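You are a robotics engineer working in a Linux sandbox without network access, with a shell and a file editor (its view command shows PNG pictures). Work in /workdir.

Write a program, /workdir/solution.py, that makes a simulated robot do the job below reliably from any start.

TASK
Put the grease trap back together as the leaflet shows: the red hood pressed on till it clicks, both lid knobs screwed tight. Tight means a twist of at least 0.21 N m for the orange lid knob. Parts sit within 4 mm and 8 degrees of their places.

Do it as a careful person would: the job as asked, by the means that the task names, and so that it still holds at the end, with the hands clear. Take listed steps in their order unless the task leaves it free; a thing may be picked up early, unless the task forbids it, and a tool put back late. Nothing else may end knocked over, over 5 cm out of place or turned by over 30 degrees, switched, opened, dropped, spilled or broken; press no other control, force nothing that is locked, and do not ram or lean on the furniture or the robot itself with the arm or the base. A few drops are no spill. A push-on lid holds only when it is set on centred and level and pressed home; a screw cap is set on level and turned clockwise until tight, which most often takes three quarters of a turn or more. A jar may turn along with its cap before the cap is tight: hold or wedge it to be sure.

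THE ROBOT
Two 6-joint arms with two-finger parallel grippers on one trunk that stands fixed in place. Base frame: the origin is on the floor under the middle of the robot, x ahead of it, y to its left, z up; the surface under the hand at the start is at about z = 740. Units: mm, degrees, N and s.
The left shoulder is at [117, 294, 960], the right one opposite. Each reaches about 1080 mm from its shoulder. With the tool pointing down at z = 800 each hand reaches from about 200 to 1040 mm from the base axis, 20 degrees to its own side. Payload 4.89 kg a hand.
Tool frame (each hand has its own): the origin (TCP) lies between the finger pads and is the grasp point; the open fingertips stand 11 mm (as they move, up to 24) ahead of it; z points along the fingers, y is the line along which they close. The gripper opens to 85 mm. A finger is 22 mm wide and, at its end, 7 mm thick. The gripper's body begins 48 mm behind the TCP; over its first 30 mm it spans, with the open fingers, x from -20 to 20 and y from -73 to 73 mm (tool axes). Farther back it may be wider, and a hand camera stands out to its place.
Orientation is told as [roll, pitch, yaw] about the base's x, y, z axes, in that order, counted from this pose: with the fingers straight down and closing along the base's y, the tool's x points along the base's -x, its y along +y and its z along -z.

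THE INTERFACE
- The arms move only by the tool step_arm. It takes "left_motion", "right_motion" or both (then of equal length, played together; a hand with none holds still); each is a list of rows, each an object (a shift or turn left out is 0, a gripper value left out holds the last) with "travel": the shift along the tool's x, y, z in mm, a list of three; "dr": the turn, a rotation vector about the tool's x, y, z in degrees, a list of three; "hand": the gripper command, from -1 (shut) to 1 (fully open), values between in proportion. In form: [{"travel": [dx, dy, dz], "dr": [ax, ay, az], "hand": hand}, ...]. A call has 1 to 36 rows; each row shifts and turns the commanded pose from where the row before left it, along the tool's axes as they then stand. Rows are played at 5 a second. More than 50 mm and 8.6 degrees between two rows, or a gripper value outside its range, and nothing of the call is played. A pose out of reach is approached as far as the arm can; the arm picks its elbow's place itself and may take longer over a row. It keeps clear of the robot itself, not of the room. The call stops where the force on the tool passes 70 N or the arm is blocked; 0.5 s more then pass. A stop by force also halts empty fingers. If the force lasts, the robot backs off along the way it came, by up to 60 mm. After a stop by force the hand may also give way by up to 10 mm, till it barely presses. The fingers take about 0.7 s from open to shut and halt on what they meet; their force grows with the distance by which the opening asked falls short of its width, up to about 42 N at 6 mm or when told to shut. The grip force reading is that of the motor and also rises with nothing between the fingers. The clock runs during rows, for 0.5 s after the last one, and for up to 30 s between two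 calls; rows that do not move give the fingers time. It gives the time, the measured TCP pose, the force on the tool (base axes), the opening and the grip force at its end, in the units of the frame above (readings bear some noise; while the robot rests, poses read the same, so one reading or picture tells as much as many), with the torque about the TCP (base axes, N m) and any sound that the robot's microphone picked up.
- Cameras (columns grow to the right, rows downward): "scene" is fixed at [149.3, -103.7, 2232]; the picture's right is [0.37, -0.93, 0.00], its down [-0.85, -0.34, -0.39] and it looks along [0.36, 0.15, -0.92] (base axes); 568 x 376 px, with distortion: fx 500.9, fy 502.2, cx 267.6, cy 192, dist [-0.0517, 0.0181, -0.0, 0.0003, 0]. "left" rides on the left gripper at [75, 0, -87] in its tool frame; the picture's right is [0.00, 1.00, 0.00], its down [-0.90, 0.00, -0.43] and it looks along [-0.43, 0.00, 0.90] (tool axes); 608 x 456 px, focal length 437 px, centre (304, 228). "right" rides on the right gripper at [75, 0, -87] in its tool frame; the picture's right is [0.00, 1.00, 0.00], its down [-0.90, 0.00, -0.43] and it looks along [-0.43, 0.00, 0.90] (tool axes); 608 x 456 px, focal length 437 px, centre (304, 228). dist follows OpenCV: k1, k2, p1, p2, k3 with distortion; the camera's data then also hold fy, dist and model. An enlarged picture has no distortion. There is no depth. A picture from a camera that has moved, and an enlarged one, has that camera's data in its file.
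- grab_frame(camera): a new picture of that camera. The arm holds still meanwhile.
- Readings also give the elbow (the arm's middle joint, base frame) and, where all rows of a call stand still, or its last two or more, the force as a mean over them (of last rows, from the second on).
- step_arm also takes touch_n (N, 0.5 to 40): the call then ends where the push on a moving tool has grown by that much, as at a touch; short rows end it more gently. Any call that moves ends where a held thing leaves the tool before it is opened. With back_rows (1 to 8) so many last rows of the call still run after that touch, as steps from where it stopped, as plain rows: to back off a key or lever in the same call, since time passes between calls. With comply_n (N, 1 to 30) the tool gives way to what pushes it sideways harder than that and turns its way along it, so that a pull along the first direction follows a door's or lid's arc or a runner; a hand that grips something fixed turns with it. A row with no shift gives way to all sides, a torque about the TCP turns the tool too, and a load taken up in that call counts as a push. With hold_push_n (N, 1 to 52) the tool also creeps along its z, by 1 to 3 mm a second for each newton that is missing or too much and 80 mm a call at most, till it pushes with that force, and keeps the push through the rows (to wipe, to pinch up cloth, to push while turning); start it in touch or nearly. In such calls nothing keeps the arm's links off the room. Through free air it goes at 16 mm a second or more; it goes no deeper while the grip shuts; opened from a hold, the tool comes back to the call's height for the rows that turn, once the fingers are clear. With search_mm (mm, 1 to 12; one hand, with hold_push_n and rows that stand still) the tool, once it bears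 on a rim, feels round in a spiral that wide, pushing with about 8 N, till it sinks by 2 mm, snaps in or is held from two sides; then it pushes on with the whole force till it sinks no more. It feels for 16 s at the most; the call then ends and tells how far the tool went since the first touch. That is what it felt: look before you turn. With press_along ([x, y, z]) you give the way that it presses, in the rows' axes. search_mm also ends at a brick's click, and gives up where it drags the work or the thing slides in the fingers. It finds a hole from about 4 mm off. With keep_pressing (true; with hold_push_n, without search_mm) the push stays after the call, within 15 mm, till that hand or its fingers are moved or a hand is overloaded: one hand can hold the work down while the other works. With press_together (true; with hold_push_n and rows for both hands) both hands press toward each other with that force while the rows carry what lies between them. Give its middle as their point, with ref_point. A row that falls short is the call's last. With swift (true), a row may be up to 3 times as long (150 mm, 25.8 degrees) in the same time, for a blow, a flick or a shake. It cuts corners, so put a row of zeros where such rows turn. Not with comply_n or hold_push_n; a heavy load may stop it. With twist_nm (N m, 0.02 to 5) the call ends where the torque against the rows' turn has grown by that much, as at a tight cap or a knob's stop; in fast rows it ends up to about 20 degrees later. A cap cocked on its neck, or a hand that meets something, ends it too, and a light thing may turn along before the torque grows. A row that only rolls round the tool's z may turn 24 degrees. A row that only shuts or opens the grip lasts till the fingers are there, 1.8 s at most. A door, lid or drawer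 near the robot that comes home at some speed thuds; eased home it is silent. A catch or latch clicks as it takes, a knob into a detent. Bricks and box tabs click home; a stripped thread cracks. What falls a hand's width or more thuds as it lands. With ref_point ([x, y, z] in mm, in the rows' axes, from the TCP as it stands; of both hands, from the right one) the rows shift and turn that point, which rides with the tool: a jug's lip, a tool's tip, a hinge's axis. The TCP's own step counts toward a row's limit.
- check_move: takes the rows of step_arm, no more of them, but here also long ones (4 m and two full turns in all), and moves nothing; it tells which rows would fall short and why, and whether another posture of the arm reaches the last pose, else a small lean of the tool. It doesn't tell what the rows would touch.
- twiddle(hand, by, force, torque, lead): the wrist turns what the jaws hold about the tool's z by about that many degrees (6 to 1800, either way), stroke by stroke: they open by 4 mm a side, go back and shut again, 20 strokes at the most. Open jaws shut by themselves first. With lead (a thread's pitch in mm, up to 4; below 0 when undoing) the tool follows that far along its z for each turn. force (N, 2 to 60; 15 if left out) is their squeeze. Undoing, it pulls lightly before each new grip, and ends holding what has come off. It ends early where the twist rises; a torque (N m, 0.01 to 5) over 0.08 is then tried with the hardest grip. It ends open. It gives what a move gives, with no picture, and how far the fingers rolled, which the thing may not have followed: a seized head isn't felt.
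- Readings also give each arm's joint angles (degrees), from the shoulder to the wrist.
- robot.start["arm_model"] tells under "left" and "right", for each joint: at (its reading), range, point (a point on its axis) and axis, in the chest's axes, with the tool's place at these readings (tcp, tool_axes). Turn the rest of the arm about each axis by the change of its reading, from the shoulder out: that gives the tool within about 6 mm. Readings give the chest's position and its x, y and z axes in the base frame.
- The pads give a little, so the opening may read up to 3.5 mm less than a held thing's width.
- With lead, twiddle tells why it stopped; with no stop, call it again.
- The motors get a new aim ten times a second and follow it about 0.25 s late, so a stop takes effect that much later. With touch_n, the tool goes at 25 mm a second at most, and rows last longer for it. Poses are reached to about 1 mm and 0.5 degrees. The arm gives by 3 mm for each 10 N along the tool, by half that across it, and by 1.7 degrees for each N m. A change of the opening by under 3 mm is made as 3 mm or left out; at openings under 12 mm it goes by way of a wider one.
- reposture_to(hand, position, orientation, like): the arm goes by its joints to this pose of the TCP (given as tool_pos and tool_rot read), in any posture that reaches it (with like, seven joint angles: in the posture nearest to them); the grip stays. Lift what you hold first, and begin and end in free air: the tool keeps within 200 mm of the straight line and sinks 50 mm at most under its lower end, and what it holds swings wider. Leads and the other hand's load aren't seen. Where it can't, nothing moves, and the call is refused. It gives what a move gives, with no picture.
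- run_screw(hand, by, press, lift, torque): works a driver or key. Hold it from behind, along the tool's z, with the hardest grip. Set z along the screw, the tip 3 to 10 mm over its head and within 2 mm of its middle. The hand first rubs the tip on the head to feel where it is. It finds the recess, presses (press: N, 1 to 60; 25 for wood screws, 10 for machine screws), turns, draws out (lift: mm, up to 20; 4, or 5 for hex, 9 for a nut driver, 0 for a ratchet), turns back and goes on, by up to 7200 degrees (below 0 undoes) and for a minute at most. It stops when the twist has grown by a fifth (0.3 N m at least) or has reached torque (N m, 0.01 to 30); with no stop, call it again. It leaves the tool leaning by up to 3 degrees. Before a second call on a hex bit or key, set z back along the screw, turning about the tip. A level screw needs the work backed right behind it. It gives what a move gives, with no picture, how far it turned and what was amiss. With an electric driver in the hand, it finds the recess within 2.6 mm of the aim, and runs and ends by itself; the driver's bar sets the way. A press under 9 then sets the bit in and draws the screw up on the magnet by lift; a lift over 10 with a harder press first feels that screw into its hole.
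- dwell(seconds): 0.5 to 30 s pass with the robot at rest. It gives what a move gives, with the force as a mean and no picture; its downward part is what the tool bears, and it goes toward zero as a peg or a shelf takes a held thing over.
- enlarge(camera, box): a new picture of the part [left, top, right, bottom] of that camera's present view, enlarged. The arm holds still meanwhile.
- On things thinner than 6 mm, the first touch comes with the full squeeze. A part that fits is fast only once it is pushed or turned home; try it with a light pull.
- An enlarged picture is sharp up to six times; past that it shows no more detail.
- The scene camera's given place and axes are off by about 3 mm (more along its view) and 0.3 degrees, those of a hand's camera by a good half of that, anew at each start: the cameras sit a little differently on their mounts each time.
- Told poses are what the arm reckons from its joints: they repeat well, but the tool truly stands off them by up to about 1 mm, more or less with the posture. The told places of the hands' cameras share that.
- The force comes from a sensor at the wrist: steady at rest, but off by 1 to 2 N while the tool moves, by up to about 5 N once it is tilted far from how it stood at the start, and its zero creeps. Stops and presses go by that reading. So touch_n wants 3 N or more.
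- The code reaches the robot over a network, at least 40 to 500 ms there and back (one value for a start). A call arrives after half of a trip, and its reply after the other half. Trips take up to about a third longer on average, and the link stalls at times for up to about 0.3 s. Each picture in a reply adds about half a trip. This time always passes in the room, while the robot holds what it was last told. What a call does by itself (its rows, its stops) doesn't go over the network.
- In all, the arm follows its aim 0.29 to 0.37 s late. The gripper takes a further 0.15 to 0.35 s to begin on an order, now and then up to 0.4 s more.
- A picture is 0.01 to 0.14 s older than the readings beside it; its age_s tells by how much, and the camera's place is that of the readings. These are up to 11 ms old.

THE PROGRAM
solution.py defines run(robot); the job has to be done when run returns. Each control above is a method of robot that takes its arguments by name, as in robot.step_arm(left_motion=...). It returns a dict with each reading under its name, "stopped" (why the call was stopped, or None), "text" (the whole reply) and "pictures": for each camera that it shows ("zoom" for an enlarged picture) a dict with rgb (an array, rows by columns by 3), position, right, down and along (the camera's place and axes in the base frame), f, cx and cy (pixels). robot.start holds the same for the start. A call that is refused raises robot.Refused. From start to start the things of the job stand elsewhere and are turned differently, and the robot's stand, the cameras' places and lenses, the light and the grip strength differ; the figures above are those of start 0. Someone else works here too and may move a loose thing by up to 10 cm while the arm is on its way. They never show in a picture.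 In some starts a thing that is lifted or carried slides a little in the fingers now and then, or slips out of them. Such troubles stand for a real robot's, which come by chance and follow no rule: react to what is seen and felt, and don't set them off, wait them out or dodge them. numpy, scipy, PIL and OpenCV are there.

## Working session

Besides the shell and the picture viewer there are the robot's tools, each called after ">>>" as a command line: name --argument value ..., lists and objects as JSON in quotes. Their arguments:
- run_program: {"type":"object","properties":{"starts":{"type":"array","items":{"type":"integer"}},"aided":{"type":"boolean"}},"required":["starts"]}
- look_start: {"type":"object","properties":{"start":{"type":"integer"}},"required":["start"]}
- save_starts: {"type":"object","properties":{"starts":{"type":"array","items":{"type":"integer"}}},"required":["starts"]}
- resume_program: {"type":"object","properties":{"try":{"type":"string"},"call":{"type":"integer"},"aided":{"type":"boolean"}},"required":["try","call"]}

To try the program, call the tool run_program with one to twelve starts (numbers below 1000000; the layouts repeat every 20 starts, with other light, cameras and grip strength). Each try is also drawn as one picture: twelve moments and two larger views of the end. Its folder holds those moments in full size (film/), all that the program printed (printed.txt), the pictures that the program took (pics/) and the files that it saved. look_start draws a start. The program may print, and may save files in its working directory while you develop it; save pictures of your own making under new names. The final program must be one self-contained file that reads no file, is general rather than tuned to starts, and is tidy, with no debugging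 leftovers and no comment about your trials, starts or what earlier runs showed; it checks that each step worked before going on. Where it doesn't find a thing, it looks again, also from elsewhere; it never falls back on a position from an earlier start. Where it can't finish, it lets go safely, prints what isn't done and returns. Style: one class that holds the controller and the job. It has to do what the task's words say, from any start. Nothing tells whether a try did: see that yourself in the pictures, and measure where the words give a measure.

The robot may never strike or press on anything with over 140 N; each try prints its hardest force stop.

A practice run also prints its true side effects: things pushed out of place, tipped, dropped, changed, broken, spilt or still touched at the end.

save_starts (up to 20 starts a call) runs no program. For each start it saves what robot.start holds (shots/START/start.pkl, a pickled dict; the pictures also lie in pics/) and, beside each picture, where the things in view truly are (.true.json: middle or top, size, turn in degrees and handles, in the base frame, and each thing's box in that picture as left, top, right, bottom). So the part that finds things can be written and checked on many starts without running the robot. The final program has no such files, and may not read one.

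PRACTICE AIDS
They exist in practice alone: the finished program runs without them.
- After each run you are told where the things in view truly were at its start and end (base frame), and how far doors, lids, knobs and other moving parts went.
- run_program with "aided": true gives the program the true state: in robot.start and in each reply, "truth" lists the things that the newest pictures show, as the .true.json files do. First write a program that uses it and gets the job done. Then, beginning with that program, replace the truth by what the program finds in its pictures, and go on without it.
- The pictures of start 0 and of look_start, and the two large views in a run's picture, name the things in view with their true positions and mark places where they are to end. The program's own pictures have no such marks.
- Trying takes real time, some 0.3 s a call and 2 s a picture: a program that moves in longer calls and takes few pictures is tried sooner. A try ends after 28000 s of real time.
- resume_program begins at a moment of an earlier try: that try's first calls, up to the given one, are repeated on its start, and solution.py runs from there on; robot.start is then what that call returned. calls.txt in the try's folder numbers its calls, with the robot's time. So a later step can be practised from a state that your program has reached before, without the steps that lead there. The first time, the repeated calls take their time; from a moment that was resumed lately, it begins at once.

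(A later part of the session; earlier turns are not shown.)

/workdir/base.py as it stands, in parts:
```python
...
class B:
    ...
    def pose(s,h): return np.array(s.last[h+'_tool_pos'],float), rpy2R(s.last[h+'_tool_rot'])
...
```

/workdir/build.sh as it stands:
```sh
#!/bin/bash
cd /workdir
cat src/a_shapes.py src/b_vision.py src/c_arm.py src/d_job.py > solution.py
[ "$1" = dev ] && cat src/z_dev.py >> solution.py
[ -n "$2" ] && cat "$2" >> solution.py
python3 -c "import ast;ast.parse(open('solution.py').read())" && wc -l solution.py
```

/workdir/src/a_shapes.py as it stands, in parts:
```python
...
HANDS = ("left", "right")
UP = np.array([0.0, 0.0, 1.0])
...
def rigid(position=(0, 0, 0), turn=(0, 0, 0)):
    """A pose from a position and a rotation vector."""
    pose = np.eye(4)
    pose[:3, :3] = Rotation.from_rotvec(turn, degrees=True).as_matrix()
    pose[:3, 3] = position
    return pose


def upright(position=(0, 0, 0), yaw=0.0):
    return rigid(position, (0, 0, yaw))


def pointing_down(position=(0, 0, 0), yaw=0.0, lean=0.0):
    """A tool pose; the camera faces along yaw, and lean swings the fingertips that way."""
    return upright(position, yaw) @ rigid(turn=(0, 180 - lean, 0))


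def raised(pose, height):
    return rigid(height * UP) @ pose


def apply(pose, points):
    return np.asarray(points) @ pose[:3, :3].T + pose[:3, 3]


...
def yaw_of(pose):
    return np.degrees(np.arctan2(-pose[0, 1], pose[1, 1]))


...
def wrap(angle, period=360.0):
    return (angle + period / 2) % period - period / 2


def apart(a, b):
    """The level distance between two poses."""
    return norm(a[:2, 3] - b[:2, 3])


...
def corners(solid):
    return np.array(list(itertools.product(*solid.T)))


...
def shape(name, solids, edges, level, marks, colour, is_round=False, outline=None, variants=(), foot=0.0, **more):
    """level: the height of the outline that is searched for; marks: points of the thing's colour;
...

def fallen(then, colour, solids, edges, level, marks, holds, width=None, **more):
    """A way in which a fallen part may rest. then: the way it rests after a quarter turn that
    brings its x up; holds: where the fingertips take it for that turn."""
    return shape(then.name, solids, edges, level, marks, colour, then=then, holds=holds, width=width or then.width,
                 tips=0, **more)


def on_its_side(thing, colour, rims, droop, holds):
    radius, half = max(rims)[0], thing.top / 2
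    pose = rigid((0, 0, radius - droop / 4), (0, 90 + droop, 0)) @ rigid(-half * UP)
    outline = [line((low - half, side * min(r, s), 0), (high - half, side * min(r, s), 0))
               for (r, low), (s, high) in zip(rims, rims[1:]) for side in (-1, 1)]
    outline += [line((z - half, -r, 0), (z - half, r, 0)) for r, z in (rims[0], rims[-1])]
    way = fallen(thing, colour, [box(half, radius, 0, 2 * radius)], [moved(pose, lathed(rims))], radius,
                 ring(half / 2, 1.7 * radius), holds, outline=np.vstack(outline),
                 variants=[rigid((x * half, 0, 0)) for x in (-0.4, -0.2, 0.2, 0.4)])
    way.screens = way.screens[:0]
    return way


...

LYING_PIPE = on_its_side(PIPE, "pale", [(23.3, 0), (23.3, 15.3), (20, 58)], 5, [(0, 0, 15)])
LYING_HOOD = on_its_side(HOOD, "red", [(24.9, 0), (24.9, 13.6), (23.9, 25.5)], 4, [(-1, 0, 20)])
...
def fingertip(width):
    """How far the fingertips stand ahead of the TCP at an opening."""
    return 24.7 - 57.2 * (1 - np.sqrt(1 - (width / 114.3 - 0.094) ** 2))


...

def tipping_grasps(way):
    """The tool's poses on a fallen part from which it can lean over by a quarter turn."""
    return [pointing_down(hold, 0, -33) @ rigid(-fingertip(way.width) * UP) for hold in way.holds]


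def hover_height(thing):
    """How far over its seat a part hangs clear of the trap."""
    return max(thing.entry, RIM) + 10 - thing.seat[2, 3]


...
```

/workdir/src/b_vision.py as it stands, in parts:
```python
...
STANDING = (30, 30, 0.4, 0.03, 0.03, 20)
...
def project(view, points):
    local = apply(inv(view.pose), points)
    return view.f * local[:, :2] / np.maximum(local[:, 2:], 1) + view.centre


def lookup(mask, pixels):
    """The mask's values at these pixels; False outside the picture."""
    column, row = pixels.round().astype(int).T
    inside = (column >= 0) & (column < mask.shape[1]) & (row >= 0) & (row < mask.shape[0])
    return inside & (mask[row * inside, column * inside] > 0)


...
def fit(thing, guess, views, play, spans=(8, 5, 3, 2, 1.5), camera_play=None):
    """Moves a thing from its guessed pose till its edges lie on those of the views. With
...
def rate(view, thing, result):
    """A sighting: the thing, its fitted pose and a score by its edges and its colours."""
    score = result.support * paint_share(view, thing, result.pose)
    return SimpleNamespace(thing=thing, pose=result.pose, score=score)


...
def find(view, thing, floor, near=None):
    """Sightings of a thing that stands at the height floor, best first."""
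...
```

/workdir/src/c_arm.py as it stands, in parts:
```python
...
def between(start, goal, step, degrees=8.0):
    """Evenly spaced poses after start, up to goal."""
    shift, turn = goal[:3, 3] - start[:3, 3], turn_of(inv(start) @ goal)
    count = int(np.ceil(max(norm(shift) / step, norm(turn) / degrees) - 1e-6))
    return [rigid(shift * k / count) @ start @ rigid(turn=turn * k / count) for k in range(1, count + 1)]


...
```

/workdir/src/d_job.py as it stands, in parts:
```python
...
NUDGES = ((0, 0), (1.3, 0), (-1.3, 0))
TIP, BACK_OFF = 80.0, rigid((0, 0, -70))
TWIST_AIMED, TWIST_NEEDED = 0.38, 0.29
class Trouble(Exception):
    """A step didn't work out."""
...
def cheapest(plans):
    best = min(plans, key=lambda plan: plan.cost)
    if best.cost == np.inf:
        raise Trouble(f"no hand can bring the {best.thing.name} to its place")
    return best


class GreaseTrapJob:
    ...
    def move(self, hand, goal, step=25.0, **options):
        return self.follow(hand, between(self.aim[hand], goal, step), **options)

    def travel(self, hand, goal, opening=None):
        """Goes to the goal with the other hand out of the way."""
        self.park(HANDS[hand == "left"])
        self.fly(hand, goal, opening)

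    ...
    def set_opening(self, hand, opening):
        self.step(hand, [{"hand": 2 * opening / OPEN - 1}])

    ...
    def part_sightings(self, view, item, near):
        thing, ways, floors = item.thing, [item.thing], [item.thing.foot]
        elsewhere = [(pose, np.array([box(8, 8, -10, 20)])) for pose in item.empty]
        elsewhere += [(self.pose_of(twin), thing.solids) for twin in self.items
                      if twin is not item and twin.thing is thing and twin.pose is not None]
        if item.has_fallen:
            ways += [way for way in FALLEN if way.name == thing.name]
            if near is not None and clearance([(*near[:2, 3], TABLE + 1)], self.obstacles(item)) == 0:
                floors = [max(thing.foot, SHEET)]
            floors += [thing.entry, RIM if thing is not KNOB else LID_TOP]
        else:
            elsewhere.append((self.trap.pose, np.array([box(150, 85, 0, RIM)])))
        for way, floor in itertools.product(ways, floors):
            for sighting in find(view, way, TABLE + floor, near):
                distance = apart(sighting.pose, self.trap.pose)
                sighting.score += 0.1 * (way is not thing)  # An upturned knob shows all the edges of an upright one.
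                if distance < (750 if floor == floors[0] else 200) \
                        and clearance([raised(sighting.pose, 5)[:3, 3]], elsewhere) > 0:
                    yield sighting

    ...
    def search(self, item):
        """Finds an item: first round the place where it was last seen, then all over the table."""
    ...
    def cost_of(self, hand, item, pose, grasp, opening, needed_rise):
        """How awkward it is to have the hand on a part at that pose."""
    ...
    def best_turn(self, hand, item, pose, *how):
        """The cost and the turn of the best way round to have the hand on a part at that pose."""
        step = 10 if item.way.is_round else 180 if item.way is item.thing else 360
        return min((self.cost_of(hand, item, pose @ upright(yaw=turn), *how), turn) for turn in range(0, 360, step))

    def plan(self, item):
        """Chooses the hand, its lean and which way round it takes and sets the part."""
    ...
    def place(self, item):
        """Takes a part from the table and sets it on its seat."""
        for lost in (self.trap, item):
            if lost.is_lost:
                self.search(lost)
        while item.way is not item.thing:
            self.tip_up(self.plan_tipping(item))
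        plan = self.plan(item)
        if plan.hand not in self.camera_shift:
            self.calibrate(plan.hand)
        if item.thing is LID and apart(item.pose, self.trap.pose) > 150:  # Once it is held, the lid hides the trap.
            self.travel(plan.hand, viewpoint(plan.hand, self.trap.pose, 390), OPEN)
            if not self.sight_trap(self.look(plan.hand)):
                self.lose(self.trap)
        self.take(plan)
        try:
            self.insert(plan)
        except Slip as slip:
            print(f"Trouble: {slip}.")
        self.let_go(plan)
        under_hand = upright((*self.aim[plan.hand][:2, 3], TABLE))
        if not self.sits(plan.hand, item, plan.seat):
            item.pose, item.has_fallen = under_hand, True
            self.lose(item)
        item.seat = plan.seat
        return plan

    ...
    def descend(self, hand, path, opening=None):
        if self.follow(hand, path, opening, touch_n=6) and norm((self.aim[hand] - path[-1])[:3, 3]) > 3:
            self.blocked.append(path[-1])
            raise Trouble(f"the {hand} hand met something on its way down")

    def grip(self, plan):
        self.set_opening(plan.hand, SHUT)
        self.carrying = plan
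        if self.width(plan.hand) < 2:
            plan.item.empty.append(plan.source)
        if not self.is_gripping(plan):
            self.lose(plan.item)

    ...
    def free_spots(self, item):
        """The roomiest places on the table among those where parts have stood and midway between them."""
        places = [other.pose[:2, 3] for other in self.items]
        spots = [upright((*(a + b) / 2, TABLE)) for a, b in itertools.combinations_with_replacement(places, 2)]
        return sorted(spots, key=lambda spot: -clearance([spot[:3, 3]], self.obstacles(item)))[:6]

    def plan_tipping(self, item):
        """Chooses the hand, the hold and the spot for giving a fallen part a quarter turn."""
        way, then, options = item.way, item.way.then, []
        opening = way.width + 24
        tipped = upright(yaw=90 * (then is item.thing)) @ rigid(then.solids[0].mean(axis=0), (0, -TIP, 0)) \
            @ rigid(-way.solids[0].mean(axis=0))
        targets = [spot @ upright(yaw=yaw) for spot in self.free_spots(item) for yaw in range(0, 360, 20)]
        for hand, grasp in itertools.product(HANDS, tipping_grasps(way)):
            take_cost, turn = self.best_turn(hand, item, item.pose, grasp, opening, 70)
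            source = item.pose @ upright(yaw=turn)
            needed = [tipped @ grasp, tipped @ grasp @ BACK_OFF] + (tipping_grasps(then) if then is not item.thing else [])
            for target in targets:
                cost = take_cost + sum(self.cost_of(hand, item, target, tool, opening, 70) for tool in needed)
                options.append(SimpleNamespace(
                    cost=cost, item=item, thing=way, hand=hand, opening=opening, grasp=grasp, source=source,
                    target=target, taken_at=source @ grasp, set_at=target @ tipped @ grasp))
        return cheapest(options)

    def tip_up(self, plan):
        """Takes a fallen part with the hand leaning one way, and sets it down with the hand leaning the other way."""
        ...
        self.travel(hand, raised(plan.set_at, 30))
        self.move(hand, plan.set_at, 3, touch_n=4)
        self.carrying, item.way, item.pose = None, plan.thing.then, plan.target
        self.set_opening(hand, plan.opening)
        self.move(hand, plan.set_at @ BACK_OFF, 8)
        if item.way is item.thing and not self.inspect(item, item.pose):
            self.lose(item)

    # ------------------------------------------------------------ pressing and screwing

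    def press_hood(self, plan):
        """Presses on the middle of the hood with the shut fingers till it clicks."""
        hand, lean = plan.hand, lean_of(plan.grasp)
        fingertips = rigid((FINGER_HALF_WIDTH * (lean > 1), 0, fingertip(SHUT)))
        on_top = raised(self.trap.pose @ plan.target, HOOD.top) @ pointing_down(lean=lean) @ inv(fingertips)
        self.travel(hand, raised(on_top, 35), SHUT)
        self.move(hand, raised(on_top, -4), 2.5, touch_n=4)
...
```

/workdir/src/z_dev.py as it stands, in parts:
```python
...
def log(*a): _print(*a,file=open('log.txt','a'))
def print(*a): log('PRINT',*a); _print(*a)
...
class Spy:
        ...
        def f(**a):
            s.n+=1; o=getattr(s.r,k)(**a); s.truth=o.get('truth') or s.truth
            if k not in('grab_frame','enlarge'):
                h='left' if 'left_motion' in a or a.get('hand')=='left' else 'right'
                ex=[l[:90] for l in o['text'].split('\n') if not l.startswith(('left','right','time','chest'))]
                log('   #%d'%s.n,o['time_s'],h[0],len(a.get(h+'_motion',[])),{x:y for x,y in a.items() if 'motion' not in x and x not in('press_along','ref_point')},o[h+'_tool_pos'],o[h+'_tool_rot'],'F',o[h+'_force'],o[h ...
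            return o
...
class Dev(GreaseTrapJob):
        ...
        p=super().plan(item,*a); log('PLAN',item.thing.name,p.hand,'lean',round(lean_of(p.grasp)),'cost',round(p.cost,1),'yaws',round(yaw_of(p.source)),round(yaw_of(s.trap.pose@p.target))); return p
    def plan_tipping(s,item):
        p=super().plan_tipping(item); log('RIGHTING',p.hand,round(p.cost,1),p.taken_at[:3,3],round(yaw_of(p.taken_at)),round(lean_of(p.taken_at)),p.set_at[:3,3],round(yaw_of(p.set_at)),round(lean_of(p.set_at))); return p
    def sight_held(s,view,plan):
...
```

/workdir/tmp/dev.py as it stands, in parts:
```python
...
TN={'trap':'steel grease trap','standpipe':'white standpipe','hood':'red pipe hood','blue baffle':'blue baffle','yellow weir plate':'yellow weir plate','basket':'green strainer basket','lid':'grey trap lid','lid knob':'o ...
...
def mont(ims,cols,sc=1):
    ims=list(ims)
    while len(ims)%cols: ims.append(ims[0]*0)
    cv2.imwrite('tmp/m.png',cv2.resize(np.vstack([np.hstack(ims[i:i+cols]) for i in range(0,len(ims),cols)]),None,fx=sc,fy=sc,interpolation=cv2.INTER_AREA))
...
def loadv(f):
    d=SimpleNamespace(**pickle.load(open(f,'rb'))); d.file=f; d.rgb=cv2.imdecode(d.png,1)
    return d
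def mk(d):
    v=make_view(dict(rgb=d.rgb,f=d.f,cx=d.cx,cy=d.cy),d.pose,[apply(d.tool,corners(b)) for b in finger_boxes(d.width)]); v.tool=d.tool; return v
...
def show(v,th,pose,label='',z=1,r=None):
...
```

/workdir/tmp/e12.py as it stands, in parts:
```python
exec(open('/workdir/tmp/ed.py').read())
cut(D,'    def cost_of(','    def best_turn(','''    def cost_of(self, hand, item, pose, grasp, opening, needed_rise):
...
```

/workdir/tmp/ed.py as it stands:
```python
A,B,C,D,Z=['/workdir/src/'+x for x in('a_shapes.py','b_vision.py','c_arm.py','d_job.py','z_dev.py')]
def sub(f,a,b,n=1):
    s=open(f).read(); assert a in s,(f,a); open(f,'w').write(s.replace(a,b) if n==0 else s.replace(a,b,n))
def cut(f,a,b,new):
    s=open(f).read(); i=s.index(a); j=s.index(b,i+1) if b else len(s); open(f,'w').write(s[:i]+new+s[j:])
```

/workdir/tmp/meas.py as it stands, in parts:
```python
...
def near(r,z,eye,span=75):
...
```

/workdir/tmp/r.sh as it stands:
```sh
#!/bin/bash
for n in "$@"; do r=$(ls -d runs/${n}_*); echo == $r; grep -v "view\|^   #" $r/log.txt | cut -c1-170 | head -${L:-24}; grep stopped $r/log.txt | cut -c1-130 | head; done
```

>>> resume_program --try "024_start3" --call 29 --aided true

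```text
start 3: the program ran to its end; ended at 122 s after 19 calls; force stops 0; side effects: trap weir is still touched; picture: runs/032_start3/film.png
truly, at the start (base frame, mm): steel grease trap middle [656.0, 6.0, 817.0], turned -93.0 degrees; yellow weir plate middle [667.0, 327.0, 800.0], turned -96.0 degrees; blue baffle middle [662.0, 278.0, 809.0], turned -96.0 degrees; green strainer basket middle [819.0, 398.0, 792.0], turned -169.0 degrees; white standpipe middle [493.0, 232.0, 769.0], turned -81.0 degrees; grey trap lid middle [623.0, -279.0, 759.0], turned 3.0 degrees; red pipe hood middle [564.0, 443.0, 753.0], turned -17.0 degrees; orange lid knob middle [464.0, 134.0, 748.0], turned -139.0 degrees; orange lid knob middle [526.0, -441.0, 748.0], turned -107.0 degrees; baffle stand middle [664.0, 302.0, 756.0], turned -96.0 degrees; blue stacking post middle [620.0, 630.0, 775.0], turned -90.0 degrees; blue stacking post middle [690.0, 630.0, 775.0], turned -90.0 degrees; yellow divider middle [615.0, 696.0, 776.0], turned 0.0 degrees; yellow divider middle [615.0, 732.0, 776.0], turned 0.0 degrees
truly, at the end (base frame, mm): steel grease trap middle [656.0, 6.0, 817.0], turned -93.0 degrees; yellow weir plate middle [670.0, 331.0, 800.0], turned -96.0 degrees; blue baffle middle [663.0, 281.0, 810.0], turned -96.0 degrees; green strainer basket middle [819.0, 398.0, 792.0], turned -169.0 degrees; white standpipe middle [537.0, 285.0, 762.0], turned 105.0 degrees; grey trap lid middle [623.0, -279.0, 759.0], turned 3.0 degrees; red pipe hood middle [564.0, 443.0, 753.0], turned -17.0 degrees; orange lid knob middle [526.0, -441.0, 748.0], turned -107.0 degrees; baffle stand middle [665.0, 303.0, 756.0], turned -96.0 degrees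; red clip middle [550.0, 625.0, 752.0], turned -90.0 degrees; blue stacking post middle [620.0, 630.0, 775.0], turned -90.0 degrees; blue stacking post middle [690.0, 630.0, 775.0], turned -90.0 degrees; yellow divider middle [615.0, 696.0, 776.0], turned 0.0 degrees; leaflet middle [927.0, 34.0, 873.0], turned -83.0 degrees; yellow divider middle [615.0, 732.0, 776.0], turned 0.0 degrees
Trouble: the left hand met something on its way down.
Trouble: the left hand met something on its way down.
Trouble: the left hand met something on its way down.
```

>>> resume_program --try "024_start16" --call 28 --aided true

```text
start 16: the program ran to its end; ended at 139 s after 27 calls; force stops 0; side effects: none; picture: runs/033_start16/film.png
truly, at the start (base frame, mm): steel grease trap middle [769.0, 74.0, 817.0], turned -98.0 degrees; yellow weir plate middle [777.0, 356.0, 800.0], turned -75.0 degrees; blue baffle middle [790.0, 308.0, 809.0], turned -75.0 degrees; green strainer basket middle [876.0, 527.0, 792.0], turned -1.0 degrees; white standpipe middle [603.0, 415.0, 769.0], turned -54.0 degrees; grey trap lid middle [741.0, -215.0, 759.0], turned 1.0 degrees; red pipe hood middle [601.0, -4.0, 753.0], turned -64.0 degrees; orange lid knob middle [605.0, 184.0, 748.0], turned 56.0 degrees; orange lid knob middle [649.0, -384.0, 748.0], turned 108.0 degrees; baffle stand middle [784.0, 332.0, 756.0], turned -75.0 degrees
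truly, at the end (base frame, mm): steel grease trap middle [769.0, 74.0, 817.0], turned -98.0 degrees; yellow weir plate middle [777.0, 356.0, 800.0], turned -75.0 degrees; blue baffle middle [790.0, 308.0, 809.0], turned -75.0 degrees; green strainer basket middle [876.0, 527.0, 792.0], turned -1.0 degrees; white standpipe middle [757.0, -15.0, 813.0], turned 151.0 degrees; grey trap lid middle [741.0, -215.0, 759.0], turned 1.0 degrees; red pipe hood middle [598.0, -30.0, 753.0], turned -59.0 degrees; orange lid knob middle [581.0, 259.0, 748.0], turned 67.0 degrees; orange lid knob middle [649.0, -384.0, 748.0], turned 108.0 degrees; leaflet middle [1012.0, 115.0, 873.0], turned -89.0 degrees; baffle stand middle [784.0, 332.0, 756.0], turned -75.0 degrees
```

```bash
cd /workdir && tmp/r.sh 031 032 033
```

```text
== runs/031_start14
STATE /workdir/runs/024_start14/v020.pkl 1
SEARCH hood
   cand hood [(0.59, [3], 508.4, 249.6, 744.0, -0.0)]
   cand hood [(1.07, [3], 505.1, 254.5, 740.3, 0.0)]
RIGHTING left 32.2 [500.8 261.9 771.1] 120 -33 [483.2 341.8 776.4] 60 47
RIGHTING left 18.5 [496.5 364.8 777.8] 60 -33 [492.6 432.  765.6] 50 47
   cand hood [(0.95, [], 500.3, 443.8, 740.1, -40.0)]
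PLAN hood left lean 0 cost 1.0 yaws 70 -87
   cand hood [(0.94, [], 497.5, 443.8, 740.0, 70.0)]
   cand hood [(0.69, [], 497.8, 443.3, 741.1, 0.0)]
HELD [497.2 443.3 800.8] ([497.0, 443.0, 813.0], -172.0, 0, [800.0, 826.0])
   #11 189.5 l 12 {'touch_n': 4} [483.5, 341.3, 779.7] [0.0, -47.2, 60.2] F [-0.2, -0.9, 0.3] [0.26, -0.11, 0.02] w 49.1 stopped i
   #19 221.2 l 12 {'touch_n': 4} [492.2, 432.2, 774.2] [-0.2, -47.0, 50.2] F [-0.7, -1.1, -0.5] [0.15, -0.08, 0.04] w 50.0 stopped
== runs/032_start3
STATE /workdir/runs/024_start3/v010.pkl 0
SEARCH standpipe
   cand standpipe [(0.63, [0], 659.2, 107.7, 801.9, -92.8), (0.59, [0], 695.2, 102.2, 740.0, -94.7)]
   cand standpipe [(0.52, [0], 592.8, 191.5, 743.9, -3.5), (0.49, [0], 747.4, -1.5, 744.0, -105.0)]
   cand standpipe []
   cand standpipe [(0.82, [0], 543.4, 288.1, 740.0, -170.6), (0.46, [0], 198.1, 210.1, 740.0, 1.9)]
   cand standpipe [(0.62, [0], 536.6, 286.3, 739.9, 16.5)]
   cand standpipe [(0.74, [0], 536.5, 284.4, 739.9, 14.2)]
RIGHTING left 32.1 [548.5 287.4 774.1] 14 -33 [500.  164.3 783.1] 10 47
PRINT Trouble: the left hand met something on its way down.
RIGHTING left 42.1 [548.5 287.4 774.1] 14 -33 [500.  164.3 783.1] 10 47
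PRINT Trouble: the left hand met something on its way down.
RIGHTING left 42.1 [548.5 287.4 774.1] 14 -33 [500.  164.3 783.1] 10 47
PRINT Trouble: the left hand met something on its way down.
   #15 106.8 l 36 {'touch_n': 6} [585.9, 296.1, 842.6] [0.1, 32.7, 14.2] F [1.5, -1.3, 0.5] [0.27, 0.16, -0.15] w 64.3 stopped in 
   #17 114.3 l 36 {'touch_n': 6} [585.2, 296.9, 842.6] [0.0, 33.1, 14.1] F [1.3, -1.1, 0.2] [0.25, 0.14, -0.12] w 64.3 stopped in 
   #19 121.6 l 36 {'touch_n': 6} [585.0, 296.5, 842.5] [-0.1, 33.1, 14.1] F [1.5, -1.4, 0.8] [0.26, 0.13, -0.14] w 64.3 stopped in
== runs/033_start16
STATE /workdir/runs/024_start16/v010.pkl 0
SEARCH standpipe
   cand standpipe [(0.93, [], 674.8, 17.3, 875.7, -0.0), (0.56, [0], 859.9, 51.3, 744.0, 77.5), (0.48, [0], 697.1, -116.7, 743.9, 172.9)]
PLAN standpipe left lean 0 cost 1.7 yaws -20 -98
   cand trap [(0.58, [], 769.3, 73.1, 740.9, -98.0)]
   cand trap [(0.93, [], 768.5, 74.3, 741.2, -98.0)]
   cand trap [(0.87, [], 769.3, 73.1, 741.3, -98.0)]
   cand trap [(0.74, [], 770.2, 74.1, 741.0, -98.0)]
calib left [1.15, -0.79, 1.64, 0.02, -0.05, 0.01] [769.3  73.9 740.1] -97.98
   cand standpipe [(0.94, [], 674.9, 18.6, 875.1, -20.0)]
   cand standpipe [(0.93, [], 675.2, 18.7, 875.2, 0.0)]
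inhand standpipe 0.8 slid 0.0 believed [756.4 -15.3 955.4] ([756.0, -15.0, 984.0], 151.0, 0, [955.0, 1013.0])
trap 0.99 [769.3  73.6 740.5] -97.93 change [0.28, 0.09, 0.4, 0.0, 0.0, 0.05]
inserted standpipe -0.1 off [ 0.4 -0.1]
trap 0.95 [769.3  73.7 740.6] -97.92 change [-0.05, -0.02, 0.16, 0.0, 0.01, 0.01]
sits standpipe True looks 1 ([757.0, -15.0, 813.0], 151.0, 0, [784.0, 842.0])
   #23 131.7 l 36 {'touch_n': 4} [757.3, -15.9, 838.7] [-0.1, -0.1, -98.1] F [-0.2, -0.3, 1.3] [0.07, -0.07, 0.01] w 40.0 stopped 
```

```bash
cd /workdir && cat > tmp/e13.py <<'EOF'
exec(open('/workdir/tmp/ed.py').read())
cut(A,'def tipping_grasps','def hover_height','''def rescue_moves(way):
    """The moves that help a fallen part up: a quarter turn, from the hand leaning one way to the hand
    leaning the other way, or a plain shift to where there is room for that. Each is told by the tool's
    pose on the part, the way the part rests afterwards and the tool's pose on it then."""
    moves = []
    for hold, lean in itertools.product(way.holds, way.leans):
        then, tip = (way.then, 80) if lean < 0 else (way, 0)
        grasp = pointing_down(hold, 0, lean) @ rigid(-fingertip(way.width) * UP)
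        tipped = rigid(then.solids[0].mean(axis=0), (0, -tip, 0)) @ rigid(-way.solids[0].mean(axis=0))
        moves.append((grasp, then, tipped @ grasp))
    return moves


''')
sub(A,'''def fallen(then, colour, solids, edges, level, marks, holds, width=None, **more):
    """A way in which a fallen part may rest. then: the way it rests after a quarter turn that
    brings its x up; holds: where the fingertips take it for that turn."""
    return shape(then.name, solids, edges, level, marks, colour, then=then, holds=holds, width=width or then.width,
                 tips=0, **more)''','''def fallen(then, colour, solids, edges, level, marks, holds, leans=(-33,), width=None, **more):
    """A way in which a fallen part may rest. then: the way it rests after a quarter turn that
    brings its x up; holds and leans: where the fingertips take it, and how the hand may lean."""
    return shape(then.name, solids, edges, level, marks, colour, then=then, holds=holds, leans=leans,
                 width=width or then.width, tips=0, **more)''')
sub(A,'1.7 * radius), holds, outline','1.7 * radius), holds, (-33, 10), outline')
cut(D,'    def plan_tipping(','    # ------------------------------------------------------------ pressing','''    def plan_rescue(self, item):
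        """Chooses the hand, the move and the spot that best help a fallen part up."""
        way, options = item.way, []
        opening = way.width + 24
        targets = [spot @ upright(yaw=yaw) for spot in self.free_spots(item) for yaw in range(0, 360, 20)]
        for hand, (grasp, then, release) in itertools.product(HANDS, rescue_moves(way)):
            take_cost, turn = self.best_turn(hand, item, item.pose, grasp, opening, 70)
            source, tools = item.pose @ upright(yaw=turn), [release, release @ BACK_OFF]
            if then is not item.thing:
                tools.append(rescue_moves(then)[0][0])
            for target in targets:
                cost = take_cost + sum(self.cost_of(hand, item, target, tool, opening, 70) for tool in tools)
                options.append(SimpleNamespace(
                    cost=cost + 10 * (then is way), item=item, thing=way, hand=hand, opening=opening, grasp=grasp,
                    source=source, taken_at=source @ grasp, then=then, target=target, set_at=target @ release))
        return cheapest(options)

    def rescue(self, item):
        """Makes a part stand upright, if it doesn't."""
        for _ in range(4):
            if item.way is item.thing:
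                return
            print(f"The {item.thing.name} has to be turned upright.")
            self.carry_over(self.plan_rescue(item))
            if item.way is item.thing:
                self.search(item)
        raise Trouble(f"the {item.thing.name} does not come upright")

    def carry_over(self, plan):
        """Takes a fallen part and sets it down on a free spot; the hand comes and goes along its fingers."""
        hand, item, before = plan.hand, plan.item, plan.taken_at @ BACK_OFF
        self.travel(hand, raised(before, 90), plan.opening)
        self.descend(hand, between(self.aim[hand], before, 5) + between(before, plan.taken_at, 4))
        self.grip(plan)
        item.is_lost = True
        self.travel(hand, raised(plan.set_at, 30))
        self.move(hand, plan.set_at, 3, touch_n=4)
        self.carrying, item.way, item.pose = None, plan.then, plan.target
        self.set_opening(hand, plan.opening)
        self.move(hand, plan.set_at @ BACK_OFF, 8)

''')
sub(D,'''        while item.way is not item.thing:
            self.tip_up(self.plan_tipping(item))
''','''        self.rescue(item)
''')
sub(D,'TIP, BACK_OFF = 80.0, rigid((0, 0, -70))','BACK_OFF = rigid((0, 0, -70))')
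sub(D,'''                sighting.score += 0.1 * (way is not thing)  # An upturned knob shows all the edges of an upright one.
''','''                if way is not thing and way.is_round:  # Upside down, a knob also shows the edges of an upright one.
                    sighting.score += 0.1
''')
sub(Z,'''    def plan_tipping(s,item):
        p=super().plan_tipping(item)''','''    def plan_rescue(s,item):
        t0=time.time(); p=super().plan_rescue(item); log('took',time.time()-t0)''')
EOF
python3 tmp/e13.py && ./build.sh dev tmp/x_resume.py
```

```text
1351 solution.py
```

>>> resume_program --try "024_start3" --call 29 --aided true

```text
start 3: the program ran to its end; ended at 153 s after 31 calls; force stops 0; side effects: none; picture: runs/034_start3/film.png
truly, at the start (base frame, mm): steel grease trap middle [656.0, 6.0, 817.0], turned -93.0 degrees; yellow weir plate middle [667.0, 327.0, 800.0], turned -96.0 degrees; blue baffle middle [662.0, 278.0, 809.0], turned -96.0 degrees; green strainer basket middle [819.0, 398.0, 792.0], turned -169.0 degrees; white standpipe middle [493.0, 232.0, 769.0], turned -81.0 degrees; grey trap lid middle [623.0, -279.0, 759.0], turned 3.0 degrees; red pipe hood middle [564.0, 443.0, 753.0], turned -17.0 degrees; orange lid knob middle [464.0, 134.0, 748.0], turned -139.0 degrees; orange lid knob middle [526.0, -441.0, 748.0], turned -107.0 degrees; baffle stand middle [664.0, 302.0, 756.0], turned -96.0 degrees; blue stacking post middle [620.0, 630.0, 775.0], turned -90.0 degrees; blue stacking post middle [690.0, 630.0, 775.0], turned -90.0 degrees; yellow divider middle [615.0, 696.0, 776.0], turned 0.0 degrees; yellow divider middle [615.0, 732.0, 776.0], turned 0.0 degrees
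truly, at the end (base frame, mm): steel grease trap middle [656.0, 6.0, 817.0], turned -93.0 degrees; yellow weir plate middle [671.0, 331.0, 800.0], turned -96.0 degrees; blue baffle middle [663.0, 280.0, 810.0], turned -96.0 degrees; green strainer basket middle [819.0, 398.0, 792.0], turned -169.0 degrees; white standpipe middle [538.0, 282.0, 762.0], turned 104.0 degrees; grey trap lid middle [623.0, -279.0, 759.0], turned 3.0 degrees; red pipe hood middle [564.0, 443.0, 753.0], turned -17.0 degrees; orange lid knob middle [482.0, 48.0, 748.0], turned -132.0 degrees; orange lid knob middle [526.0, -441.0, 748.0], turned -107.0 degrees; baffle stand middle [665.0, 303.0, 756.0], turned -96.0 degrees; red clip middle [550.0, 625.0, 752.0], turned -90.0 degrees; blue stacking post middle [620.0, 630.0, 775.0], turned -90.0 degrees; blue stacking post middle [690.0, 630.0, 775.0], turned -90.0 degrees; yellow divider middle [615.0, 696.0, 776.0], turned 0.0 degrees
The standpipe has to be turned upright.
Trouble: the left hand met something on its way down.
The standpipe has to be turned upright.
Trouble: the standpipe is not where it was.
The standpipe has to be turned upright.
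Trouble: the standpipe is not where it was.
```

>>> resume_program --try "024_start17" --call 82 --aided true

```text
start 17: the program ran to its end; ended at 229 s after 27 calls; force stops 0; side effects: rack post tipped; rack post was pushed out of place; trap basket is still touched; picture: runs/035_start17/film.png
truly, at the start (base frame, mm): steel grease trap middle [672.0, 33.0, 817.0], turned -5.0 degrees; yellow weir plate middle [821.0, 259.0, 800.0], turned -105.0 degrees; blue baffle middle [808.0, 211.0, 809.0], turned -105.0 degrees; green strainer basket middle [703.0, 465.0, 792.0], turned 122.0 degrees; white standpipe middle [667.0, 209.0, 769.0], turned 101.0 degrees; grey trap lid middle [702.0, -293.0, 759.0], turned 10.0 degrees; red pipe hood middle [507.0, 269.0, 753.0], turned -75.0 degrees; orange lid knob middle [579.0, 383.0, 748.0], turned -116.0 degrees; orange lid knob middle [685.0, -459.0, 748.0], turned 103.0 degrees; baffle stand middle [815.0, 235.0, 756.0], turned -105.0 degrees; blue stacking post middle [670.0, 630.0, 775.0], turned -90.0 degrees
truly, at the end (base frame, mm): steel grease trap middle [672.0, 33.0, 817.0], turned -5.0 degrees; blue baffle middle [718.0, 19.0, 823.0], turned 128.0 degrees; green strainer basket middle [684.0, 394.0, 853.0], turned 106.0 degrees; white standpipe middle [729.0, 315.0, 762.0], turned 171.0 degrees; grey trap lid middle [702.0, -293.0, 759.0], turned 10.0 degrees; red pipe hood middle [692.0, 143.0, 753.0], turned 33.0 degrees; orange lid knob middle [526.0, 68.0, 883.0], turned -148.0 degrees; baffle stand middle [815.0, 235.0, 756.0], turned -105.0 degrees; blue stacking post middle [740.0, 630.0, 775.0], turned -90.0 degrees; red clip middle [600.0, 625.0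, 752.0], turned -90.0 degrees; blue stacking post middle [655.0, 658.0, 750.0], turned 87.0 degrees; yellow divider middle [665.0, 699.0, 776.0], turned 0.0 degrees; yellow divider middle [665.0, 732.0, 776.0], turned 0.0 degrees; divider stand middle [665.0, 750.0, 753.0], turned -90.0 degrees; yellow divider middle [665.0, 768.0, 776.0], turned 0.0 degrees
The basket has to be turned upright.
```

>>> resume_program --try "024_start7" --call 76 --aided true

```text
start 7: the program ran to its end; ended at 299 s after 55 calls; force stops 0; side effects: none; picture: runs/036_start7/film.png
truly, at the start (base frame, mm): steel grease trap middle [694.0, 157.0, 817.0], turned -82.0 degrees; yellow weir plate middle [789.0, 446.0, 800.0], turned -69.0 degrees; blue baffle middle [807.0, 400.0, 809.0], turned -69.0 degrees; green strainer basket middle [792.0, 611.0, 792.0], turned -5.0 degrees; white standpipe middle [620.0, 590.0, 769.0], turned 32.0 degrees; grey trap lid middle [672.0, -170.0, 759.0], turned -8.0 degrees; red pipe hood middle [584.0, 420.0, 753.0], turned -134.0 degrees; orange lid knob middle [622.0, 508.0, 748.0], turned 60.0 degrees; orange lid knob middle [577.0, -334.0, 748.0], turned 16.0 degrees; baffle stand middle [798.0, 423.0, 756.0], turned -69.0 degrees; blue stacking post middle [670.0, 780.0, 775.0], turned -90.0 degrees
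truly, at the end (base frame, mm): steel grease trap middle [694.0, 157.0, 817.0], turned -82.0 degrees; yellow weir plate middle [789.0, 446.0, 800.0], turned -69.0 degrees; blue baffle middle [807.0, 400.0, 809.0], turned -69.0 degrees; green strainer basket middle [792.0, 611.0, 792.0], turned -5.0 degrees; white standpipe middle [707.0, 69.0, 813.0], turned -138.0 degrees; grey trap lid middle [672.0, -170.0, 759.0], turned -8.0 degrees; red pipe hood middle [584.0, 420.0, 753.0], turned -134.0 degrees; orange lid knob middle [670.0, 45.0, 752.0], turned -121.0 degrees; orange lid knob middle [577.0, -334.0, 748.0], turned 16.0 degrees; leaflet middle [1024.0, 93.0, 873.0], turned -88.0 degrees
The standpipe has to be turned upright.
```

```bash
cd /workdir && L=40 tmp/r.sh 034 035 036 | grep -v "cand trap"
```

```text
== runs/034_start3
STATE /workdir/runs/024_start3/v010.pkl 0
SEARCH standpipe
   cand standpipe [(0.54, [0], 659.0, 107.6, 802.0, -92.6), (0.46, [0], 694.5, 106.1, 740.0, -98.1)]
   cand standpipe []
   cand standpipe [(0.57, [0], 713.8, 95.1, 802.0, 85.9), (0.48, [0], 674.4, 98.6, 802.1, 87.2), (0.47, [0], 698.4, 90.4, 740.0, 87.3)]
   cand standpipe [(0.71, [0], 542.7, 289.8, 740.0, -168.0)]
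   cand standpipe [(0.58, [0], 536.1, 286.1, 740.0, 14.7)]
   cand standpipe [(0.69, [0], 536.3, 284.2, 740.0, 13.3)]
PRINT The standpipe has to be turned upright.
took 0.6399028301239014
RIGHTING left 32.2 [548.4 287.  774.1] 13 -33 [514.1 242.2 783.1] 20 47
PRINT Trouble: the left hand met something on its way down.
PRINT The standpipe has to be turned upright.
took 0.7211818695068359
RIGHTING left 36.2 [532.4 283.2 777.5] 13 10 [687.5 420.5 777.4] 0 10
PRINT Trouble: the standpipe is not where it was.
FELL standpipe call 19 from [536.3 284.2 740. ] tool [532.7 283.3 777.2] in trap [-270.5 -137.6   37.2]
SEARCH standpipe
   cand standpipe [(0.65, [0], 537.5, 282.7, 740.1, 12.5)]
   cand standpipe [(0.76, [0], 537.3, 281.9, 739.9, 13.7), (0.46, [0], 614.1, 136.6, 802.0, 174.6)]
PRINT The standpipe has to be turned upright.
took 0.7437088489532471
RIGHTING left 36.3 [533.5 281.  777.4] 14 10 [687.5 420.5 777.4] 0 10
PRINT Trouble: the standpipe is not where it was.
FELL standpipe call 29 from [537.3 281.9 739.9] tool [532.6 280.6 777.4] in trap [-267.8 -137.6   37.4]
   #15 106.3 l 36 {'touch_n': 6} [585.8, 296.4, 842.1] [0.3, 32.8, 13.4] F [1.7, -1.1, 1.5] [0.28, 0.16, -0.12] w 64.3 stopped in 
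== runs/035_start17
STATE /workdir/runs/024_start17/v026.pkl 4
SEARCH basket
   cand basket [(0.62, [5], 645.0, 519.7, 739.6, 122.8), (0.59, [5], 630.1, 510.1, 739.7, 122.8), (0.55, [5], 615.7, 500.8, 739.7, 122.8)]
   cand basket [(0.72, [5], 662.0, 532.5, 739.6, 123.3)]
PRINT The basket has to be turned upright.
took 0.40550899505615234
RIGHTING left 0.9 [576.6 527.8 793.3] 123 -33 [646.4 404.9 812.6] 20 47
SEARCH basket
   cand basket []
   cand basket [(0.77, [], 683.6, 394.1, 739.6, 15.6)]
PLAN basket left lean 0 cost 3.5 yaws 16 -95
   cand basket [(0.7, [], 685.1, 394.4, 739.1, 15.6), (0.63, [], 656.7, 386.5, 739.4, 15.5), (0.59, [], 638.2, 381.3, 739.5, 15.6)]
   cand basket [(0.5, [], 685.3, 394.6, 739.2, 15.6)]
HELD [685.  394.9 799.6] ([684.0, 394.0, 853.0], 106.0, 0, [801.0, 905.0])
   #11 197.5 l 14 {'touch_n': 4} [646.4, 404.5, 839.9] [-1.7, -47.7, 21.4] F [-1.0, -0.3, 4.0] [-0.52, -0.4, -0.07] w 8.8 stopped 
== runs/036_start7
STATE /workdir/runs/024_start7/v024.pkl 0
SEARCH standpipe
   cand standpipe []
   cand standpipe []
   cand standpipe []
   cand standpipe [(0.49, [0], 631.0, 273.0, 802.0, 104.6)]
   cand standpipe [(0.49, [0], 710.6, 239.5, 744.1, 96.5)]
   cand standpipe [(0.51, [0], 616.7, 322.4, 743.9, -172.5), (0.46, [0], 612.0, 305.2, 801.9, -173.0)]
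   cand standpipe []
   cand standpipe [(0.68, [0], 596.2, 720.1, 740.0, -41.8)]
   cand standpipe [(0.79, [0], 593.7, 719.1, 739.9, -40.1)]
PRINT The standpipe has to be turned upright.
took 0.47372007369995117
RIGHTING left 0.6 [603.2 711.1 774. ] -40 -33 [587.2 713.7 783.1] 40 47
SEARCH standpipe
   cand standpipe [(0.95, [], 592.7, 716.4, 740.0, 0.0)]
PLAN standpipe left lean 0 cost 1.0 yaws 40 -82
calib left [0.69, 0.22, 2.69, -0.05, 0.21, -0.08] [692.9 158.  740.1] -81.56
   cand standpipe [(0.87, [], 592.7, 718.4, 739.9, 40.0)]
   cand standpipe [(0.82, [], 592.9, 718.0, 739.9, 0.0)]
inhand standpipe 0.8 slid 0.0 believed [705.6  69.4 954. ] ([706.0, 69.0, 983.0], -138.0, 1, [954.0, 1013.0])
trap 0.98 [692.9 157.7 740.2] -81.45 change [0.26, -0.08, 0.07, 0.0, 0.0, 0.11]
inserted standpipe -0.4 off [0.  0.4]
trap 0.92 [692.9 157.9 740. ] -81.5 change [-0.19, 0.07, -0.12, 0.0, 0.01, -0.05]
sits standpipe True looks 1 ([707.0, 69.0, 813.0], -138.0, 0, [784.0, 842.0])
   #27 230.2 l 12 {'touch_n': 4} [587.2, 713.4, 788.3] [0.1, -47.3, 40.1] F [-0.5, -0.3, 1.2] [0.02, -0.07, -0.03] w 39.3 stopped 
   #51 293.4 l 36 {'touch_n': 4} [706.3, 68.7, 838.8] [0.0, 0.2, -81.3] F [0.2, -0.2, 0.3] [-0.03, 0.03, 0.0] w 39.3 stopped in ro
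```

```bash
cd /workdir && grep -B3 "not where" runs/034_start3/log.txt | cut -c1-140 | head -5; cat > tmp/q26.py <<'EOF'
exec(open('tmp/dev.py').read())
from multiprocessing import Pool
cv2.setNumThreads(1)
if len(sys.argv)>1: exec(sys.argv[1])
W=LYING_PIPE
def job(f):
    d=loadv(f); T=d.truth or []; T=T.get('things',T) if isinstance(T,dict) else T
    t=[t for t in T if t['name']==TN['standpipe'] and 80<t['tilt']<110 and t['centre'][2]>750]
    if not t or d.hold: return
    t=t[0]; v=mk(d); P=upright((*t['centre'][:2],740),t['yaw']-90)
    if apart(P,d.trap)<130 or lookup(v.usable,project(v,apply(P,corners(W.solids[0])))).mean()<0.9 or d.pose[2,3]>1250: return
    r=[max([rate(v,W,fit(W,P@upright((x,0,0),y),[v],STANDING,(5,3,2))) for x in(-6,0,6)],key=lambda s:s.score) for y in(0,180)]
    f_=find(v,W,740,P); near=[s for s in f_ if apart(s.pose,P)<15]; far=[s.score for fl in (740,802,875) for s in find(v,W,fl,P) if apart(s.pose,P)>60]
    return (f[5:],round(d.pose[2,3]),round(r[0].score,2),round(r[1].score,2),near and (round(near[0].score,2),round(wrap(yaw_of(near[0].pose)-yaw_of(P)))),round(max(far,default=0),2)),show(v,W,max(r,key=lambda s:s.score).pose,'%.2f %.2f'%(r[0].score,r[1].score),z=2.2,r=50)
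fs=sum([sorted(glob.glob('runs/%s/v*.pkl'%p)) for p in('022_start12','024_start17','024_start3','024_start7','025_*','032_*','034_*','036_*')],[])
with Pool(2) as P: R=[r for r in P.map(job,fs) if r]
for r in R: print(*r[0])
mont([r[1] for r in R][::2][:20],5)
EOF
time python3 tmp/q26.py
```

```text
   #17 118.4 l 36 {'touch_n': 6} [532.0, 282.5, 781.5] [-0.2, -9.6, 13.2] F [-0.8, 0.1, -0.2] [-0.04, -0.11, 0.0] w 64.3
   #18 119.8 l 3 {'touch_n': 6} [532.7, 283.3, 777.3] [-0.2, -9.6, 13.2] F [-0.9, 0.6, 0.1] [-0.1, -0.1, -0.01] w 64.3
   #19 121.8 l 1 {} [532.7, 283.3, 777.2] [0.0, -9.8, 13.2] F [0.1, 0.2, 0.1] [-0.05, 0.03, 0.02] w 46.8
PRINT Trouble: the standpipe is not where it was.
--
022_start12/v004.pkl 1128 0.89 0.37 (np.float64(0.89), 6) 0.32
022_start12/v005.pkl 1107 0.89 0.4 (np.float64(0.91), 5) 0.25
022_start12/v006.pkl 1107 0.87 0.39 (np.float64(0.88), 5) 0.38
022_start12/v007.pkl 1041 0.91 0.38 (np.float64(0.91), 5) 0.23
022_start12/v020.pkl 1127 0.82 0.35 (np.float64(0.84), 5) 0.27
024_start17/v008.pkl 1136 0.71 0.41 (np.float64(0.69), -12) 0.15
024_start17/v009.pkl 1042 0.39 0.38 (np.float64(0.5), -9) 0.23
024_start17/v012.pkl 1137 0.29 0.3 (np.float64(0.68), -11) 0.26
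024_start3/v010.pkl 1137 0.67 0.32 (np.float64(0.67), -1) 0.42
024_start7/v024.pkl 1137 0.4 0.84 (np.float64(0.69), -179) 0.35
025_start17/v001.pkl 1106 0.46 0.3 (np.float64(0.6), -9) 0.22
032_start3/v002.pkl 1107 0.85 0.29 (np.float64(0.83), -1) 0.42
032_start3/v005.pkl 1106 0.56 0.38 (np.float64(0.56), -2) 0.13
032_start3/v006.pkl 1106 0.63 0.4 (np.float64(0.67), -1) 0.29
034_start3/v002.pkl 1106 0.71 0.34 (np.float64(0.71), 0) 0.28
034_start3/v005.pkl 1106 0.63 0.36 (np.float64(0.59), -2) 0.14
034_start3/v006.pkl 1106 0.65 0.42 (np.float64(0.68), -2) 0.32
034_start3/v007.pkl 1106 0.64 0.38 (np.float64(0.65), -1) 0.2
034_start3/v008.pkl 1106 0.76 0.41 (np.float64(0.76), 0) 0.44
036_start7/v010.pkl 1106 0.36 0.78 (np.float64(0.53), -178) 0.22
real	0m16.650s
user	0m25.955s
sys	0m0.297s
```

View /workdir/tmp/m.png

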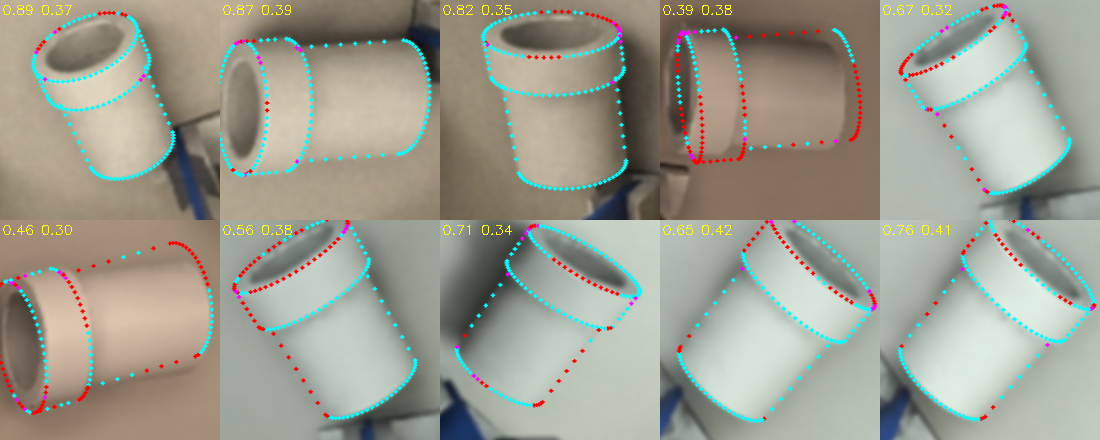

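```bash
cd /workdir && python3 - <<'EOF'
exec(open('tmp/dev.py').read()); exec(open('tmp/ed.py').read())
for f in('runs/024_start17/v026.pkl','runs/035_start17/v001.pkl'):
    d=loadv(f); T=d.truth; T=T.get('things',T) if isinstance(T,dict) else T
    print([(t['centre'],t['tilt']) for t in T if 'post' in t['name']])
sub(A,'5, [(0, 0, 15)])','5, [(5, 0, 15)])')
EOF
./build.sh dev tmp/x_resume.py
```

```text
[([740.0, 630.0, 775.0], 0), ([655.0, 658.0, 750.0], 90)]
[([740.0, 630.0, 775.0], 0), ([655.0, 658.0, 750.0], 90)]
1351 solution.py
```

>>> resume_program --try "024_start3" --call 29 --aided true

```text
start 3: the program ran to its end; ended at 227 s after 57 calls; force stops 0; side effects: none; picture: runs/037_start3/film.png
truly, at the start (base frame, mm): steel grease trap middle [656.0, 6.0, 817.0], turned -93.0 degrees; yellow weir plate middle [667.0, 327.0, 800.0], turned -96.0 degrees; blue baffle middle [662.0, 278.0, 809.0], turned -96.0 degrees; green strainer basket middle [819.0, 398.0, 792.0], turned -169.0 degrees; white standpipe middle [493.0, 232.0, 769.0], turned -81.0 degrees; grey trap lid middle [623.0, -279.0, 759.0], turned 3.0 degrees; red pipe hood middle [564.0, 443.0, 753.0], turned -17.0 degrees; orange lid knob middle [464.0, 134.0, 748.0], turned -139.0 degrees; orange lid knob middle [526.0, -441.0, 748.0], turned -107.0 degrees; baffle stand middle [664.0, 302.0, 756.0], turned -96.0 degrees; blue stacking post middle [620.0, 630.0, 775.0], turned -90.0 degrees; blue stacking post middle [690.0, 630.0, 775.0], turned -90.0 degrees; yellow divider middle [615.0, 696.0, 776.0], turned 0.0 degrees; yellow divider middle [615.0, 732.0, 776.0], turned 0.0 degrees
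truly, at the end (base frame, mm): steel grease trap middle [656.0, 6.0, 817.0], turned -93.0 degrees; yellow weir plate middle [670.0, 331.0, 800.0], turned -96.0 degrees; blue baffle middle [662.0, 278.0, 809.0], turned -96.0 degrees; green strainer basket middle [819.0, 398.0, 792.0], turned -169.0 degrees; white standpipe middle [651.0, -85.0, 813.0], turned 5.0 degrees; grey trap lid middle [623.0, -279.0, 759.0], turned 3.0 degrees; red pipe hood middle [564.0, 443.0, 753.0], turned -17.0 degrees; orange lid knob middle [526.0, -441.0, 748.0], turned -107.0 degrees; leaflet middle [927.0, 34.0, 873.0], turned -83.0 degrees
The standpipe has to be turned upright.
Trouble: the left hand met something on its way down.
The standpipe has to be turned upright.
The standpipe has to be turned upright.
```

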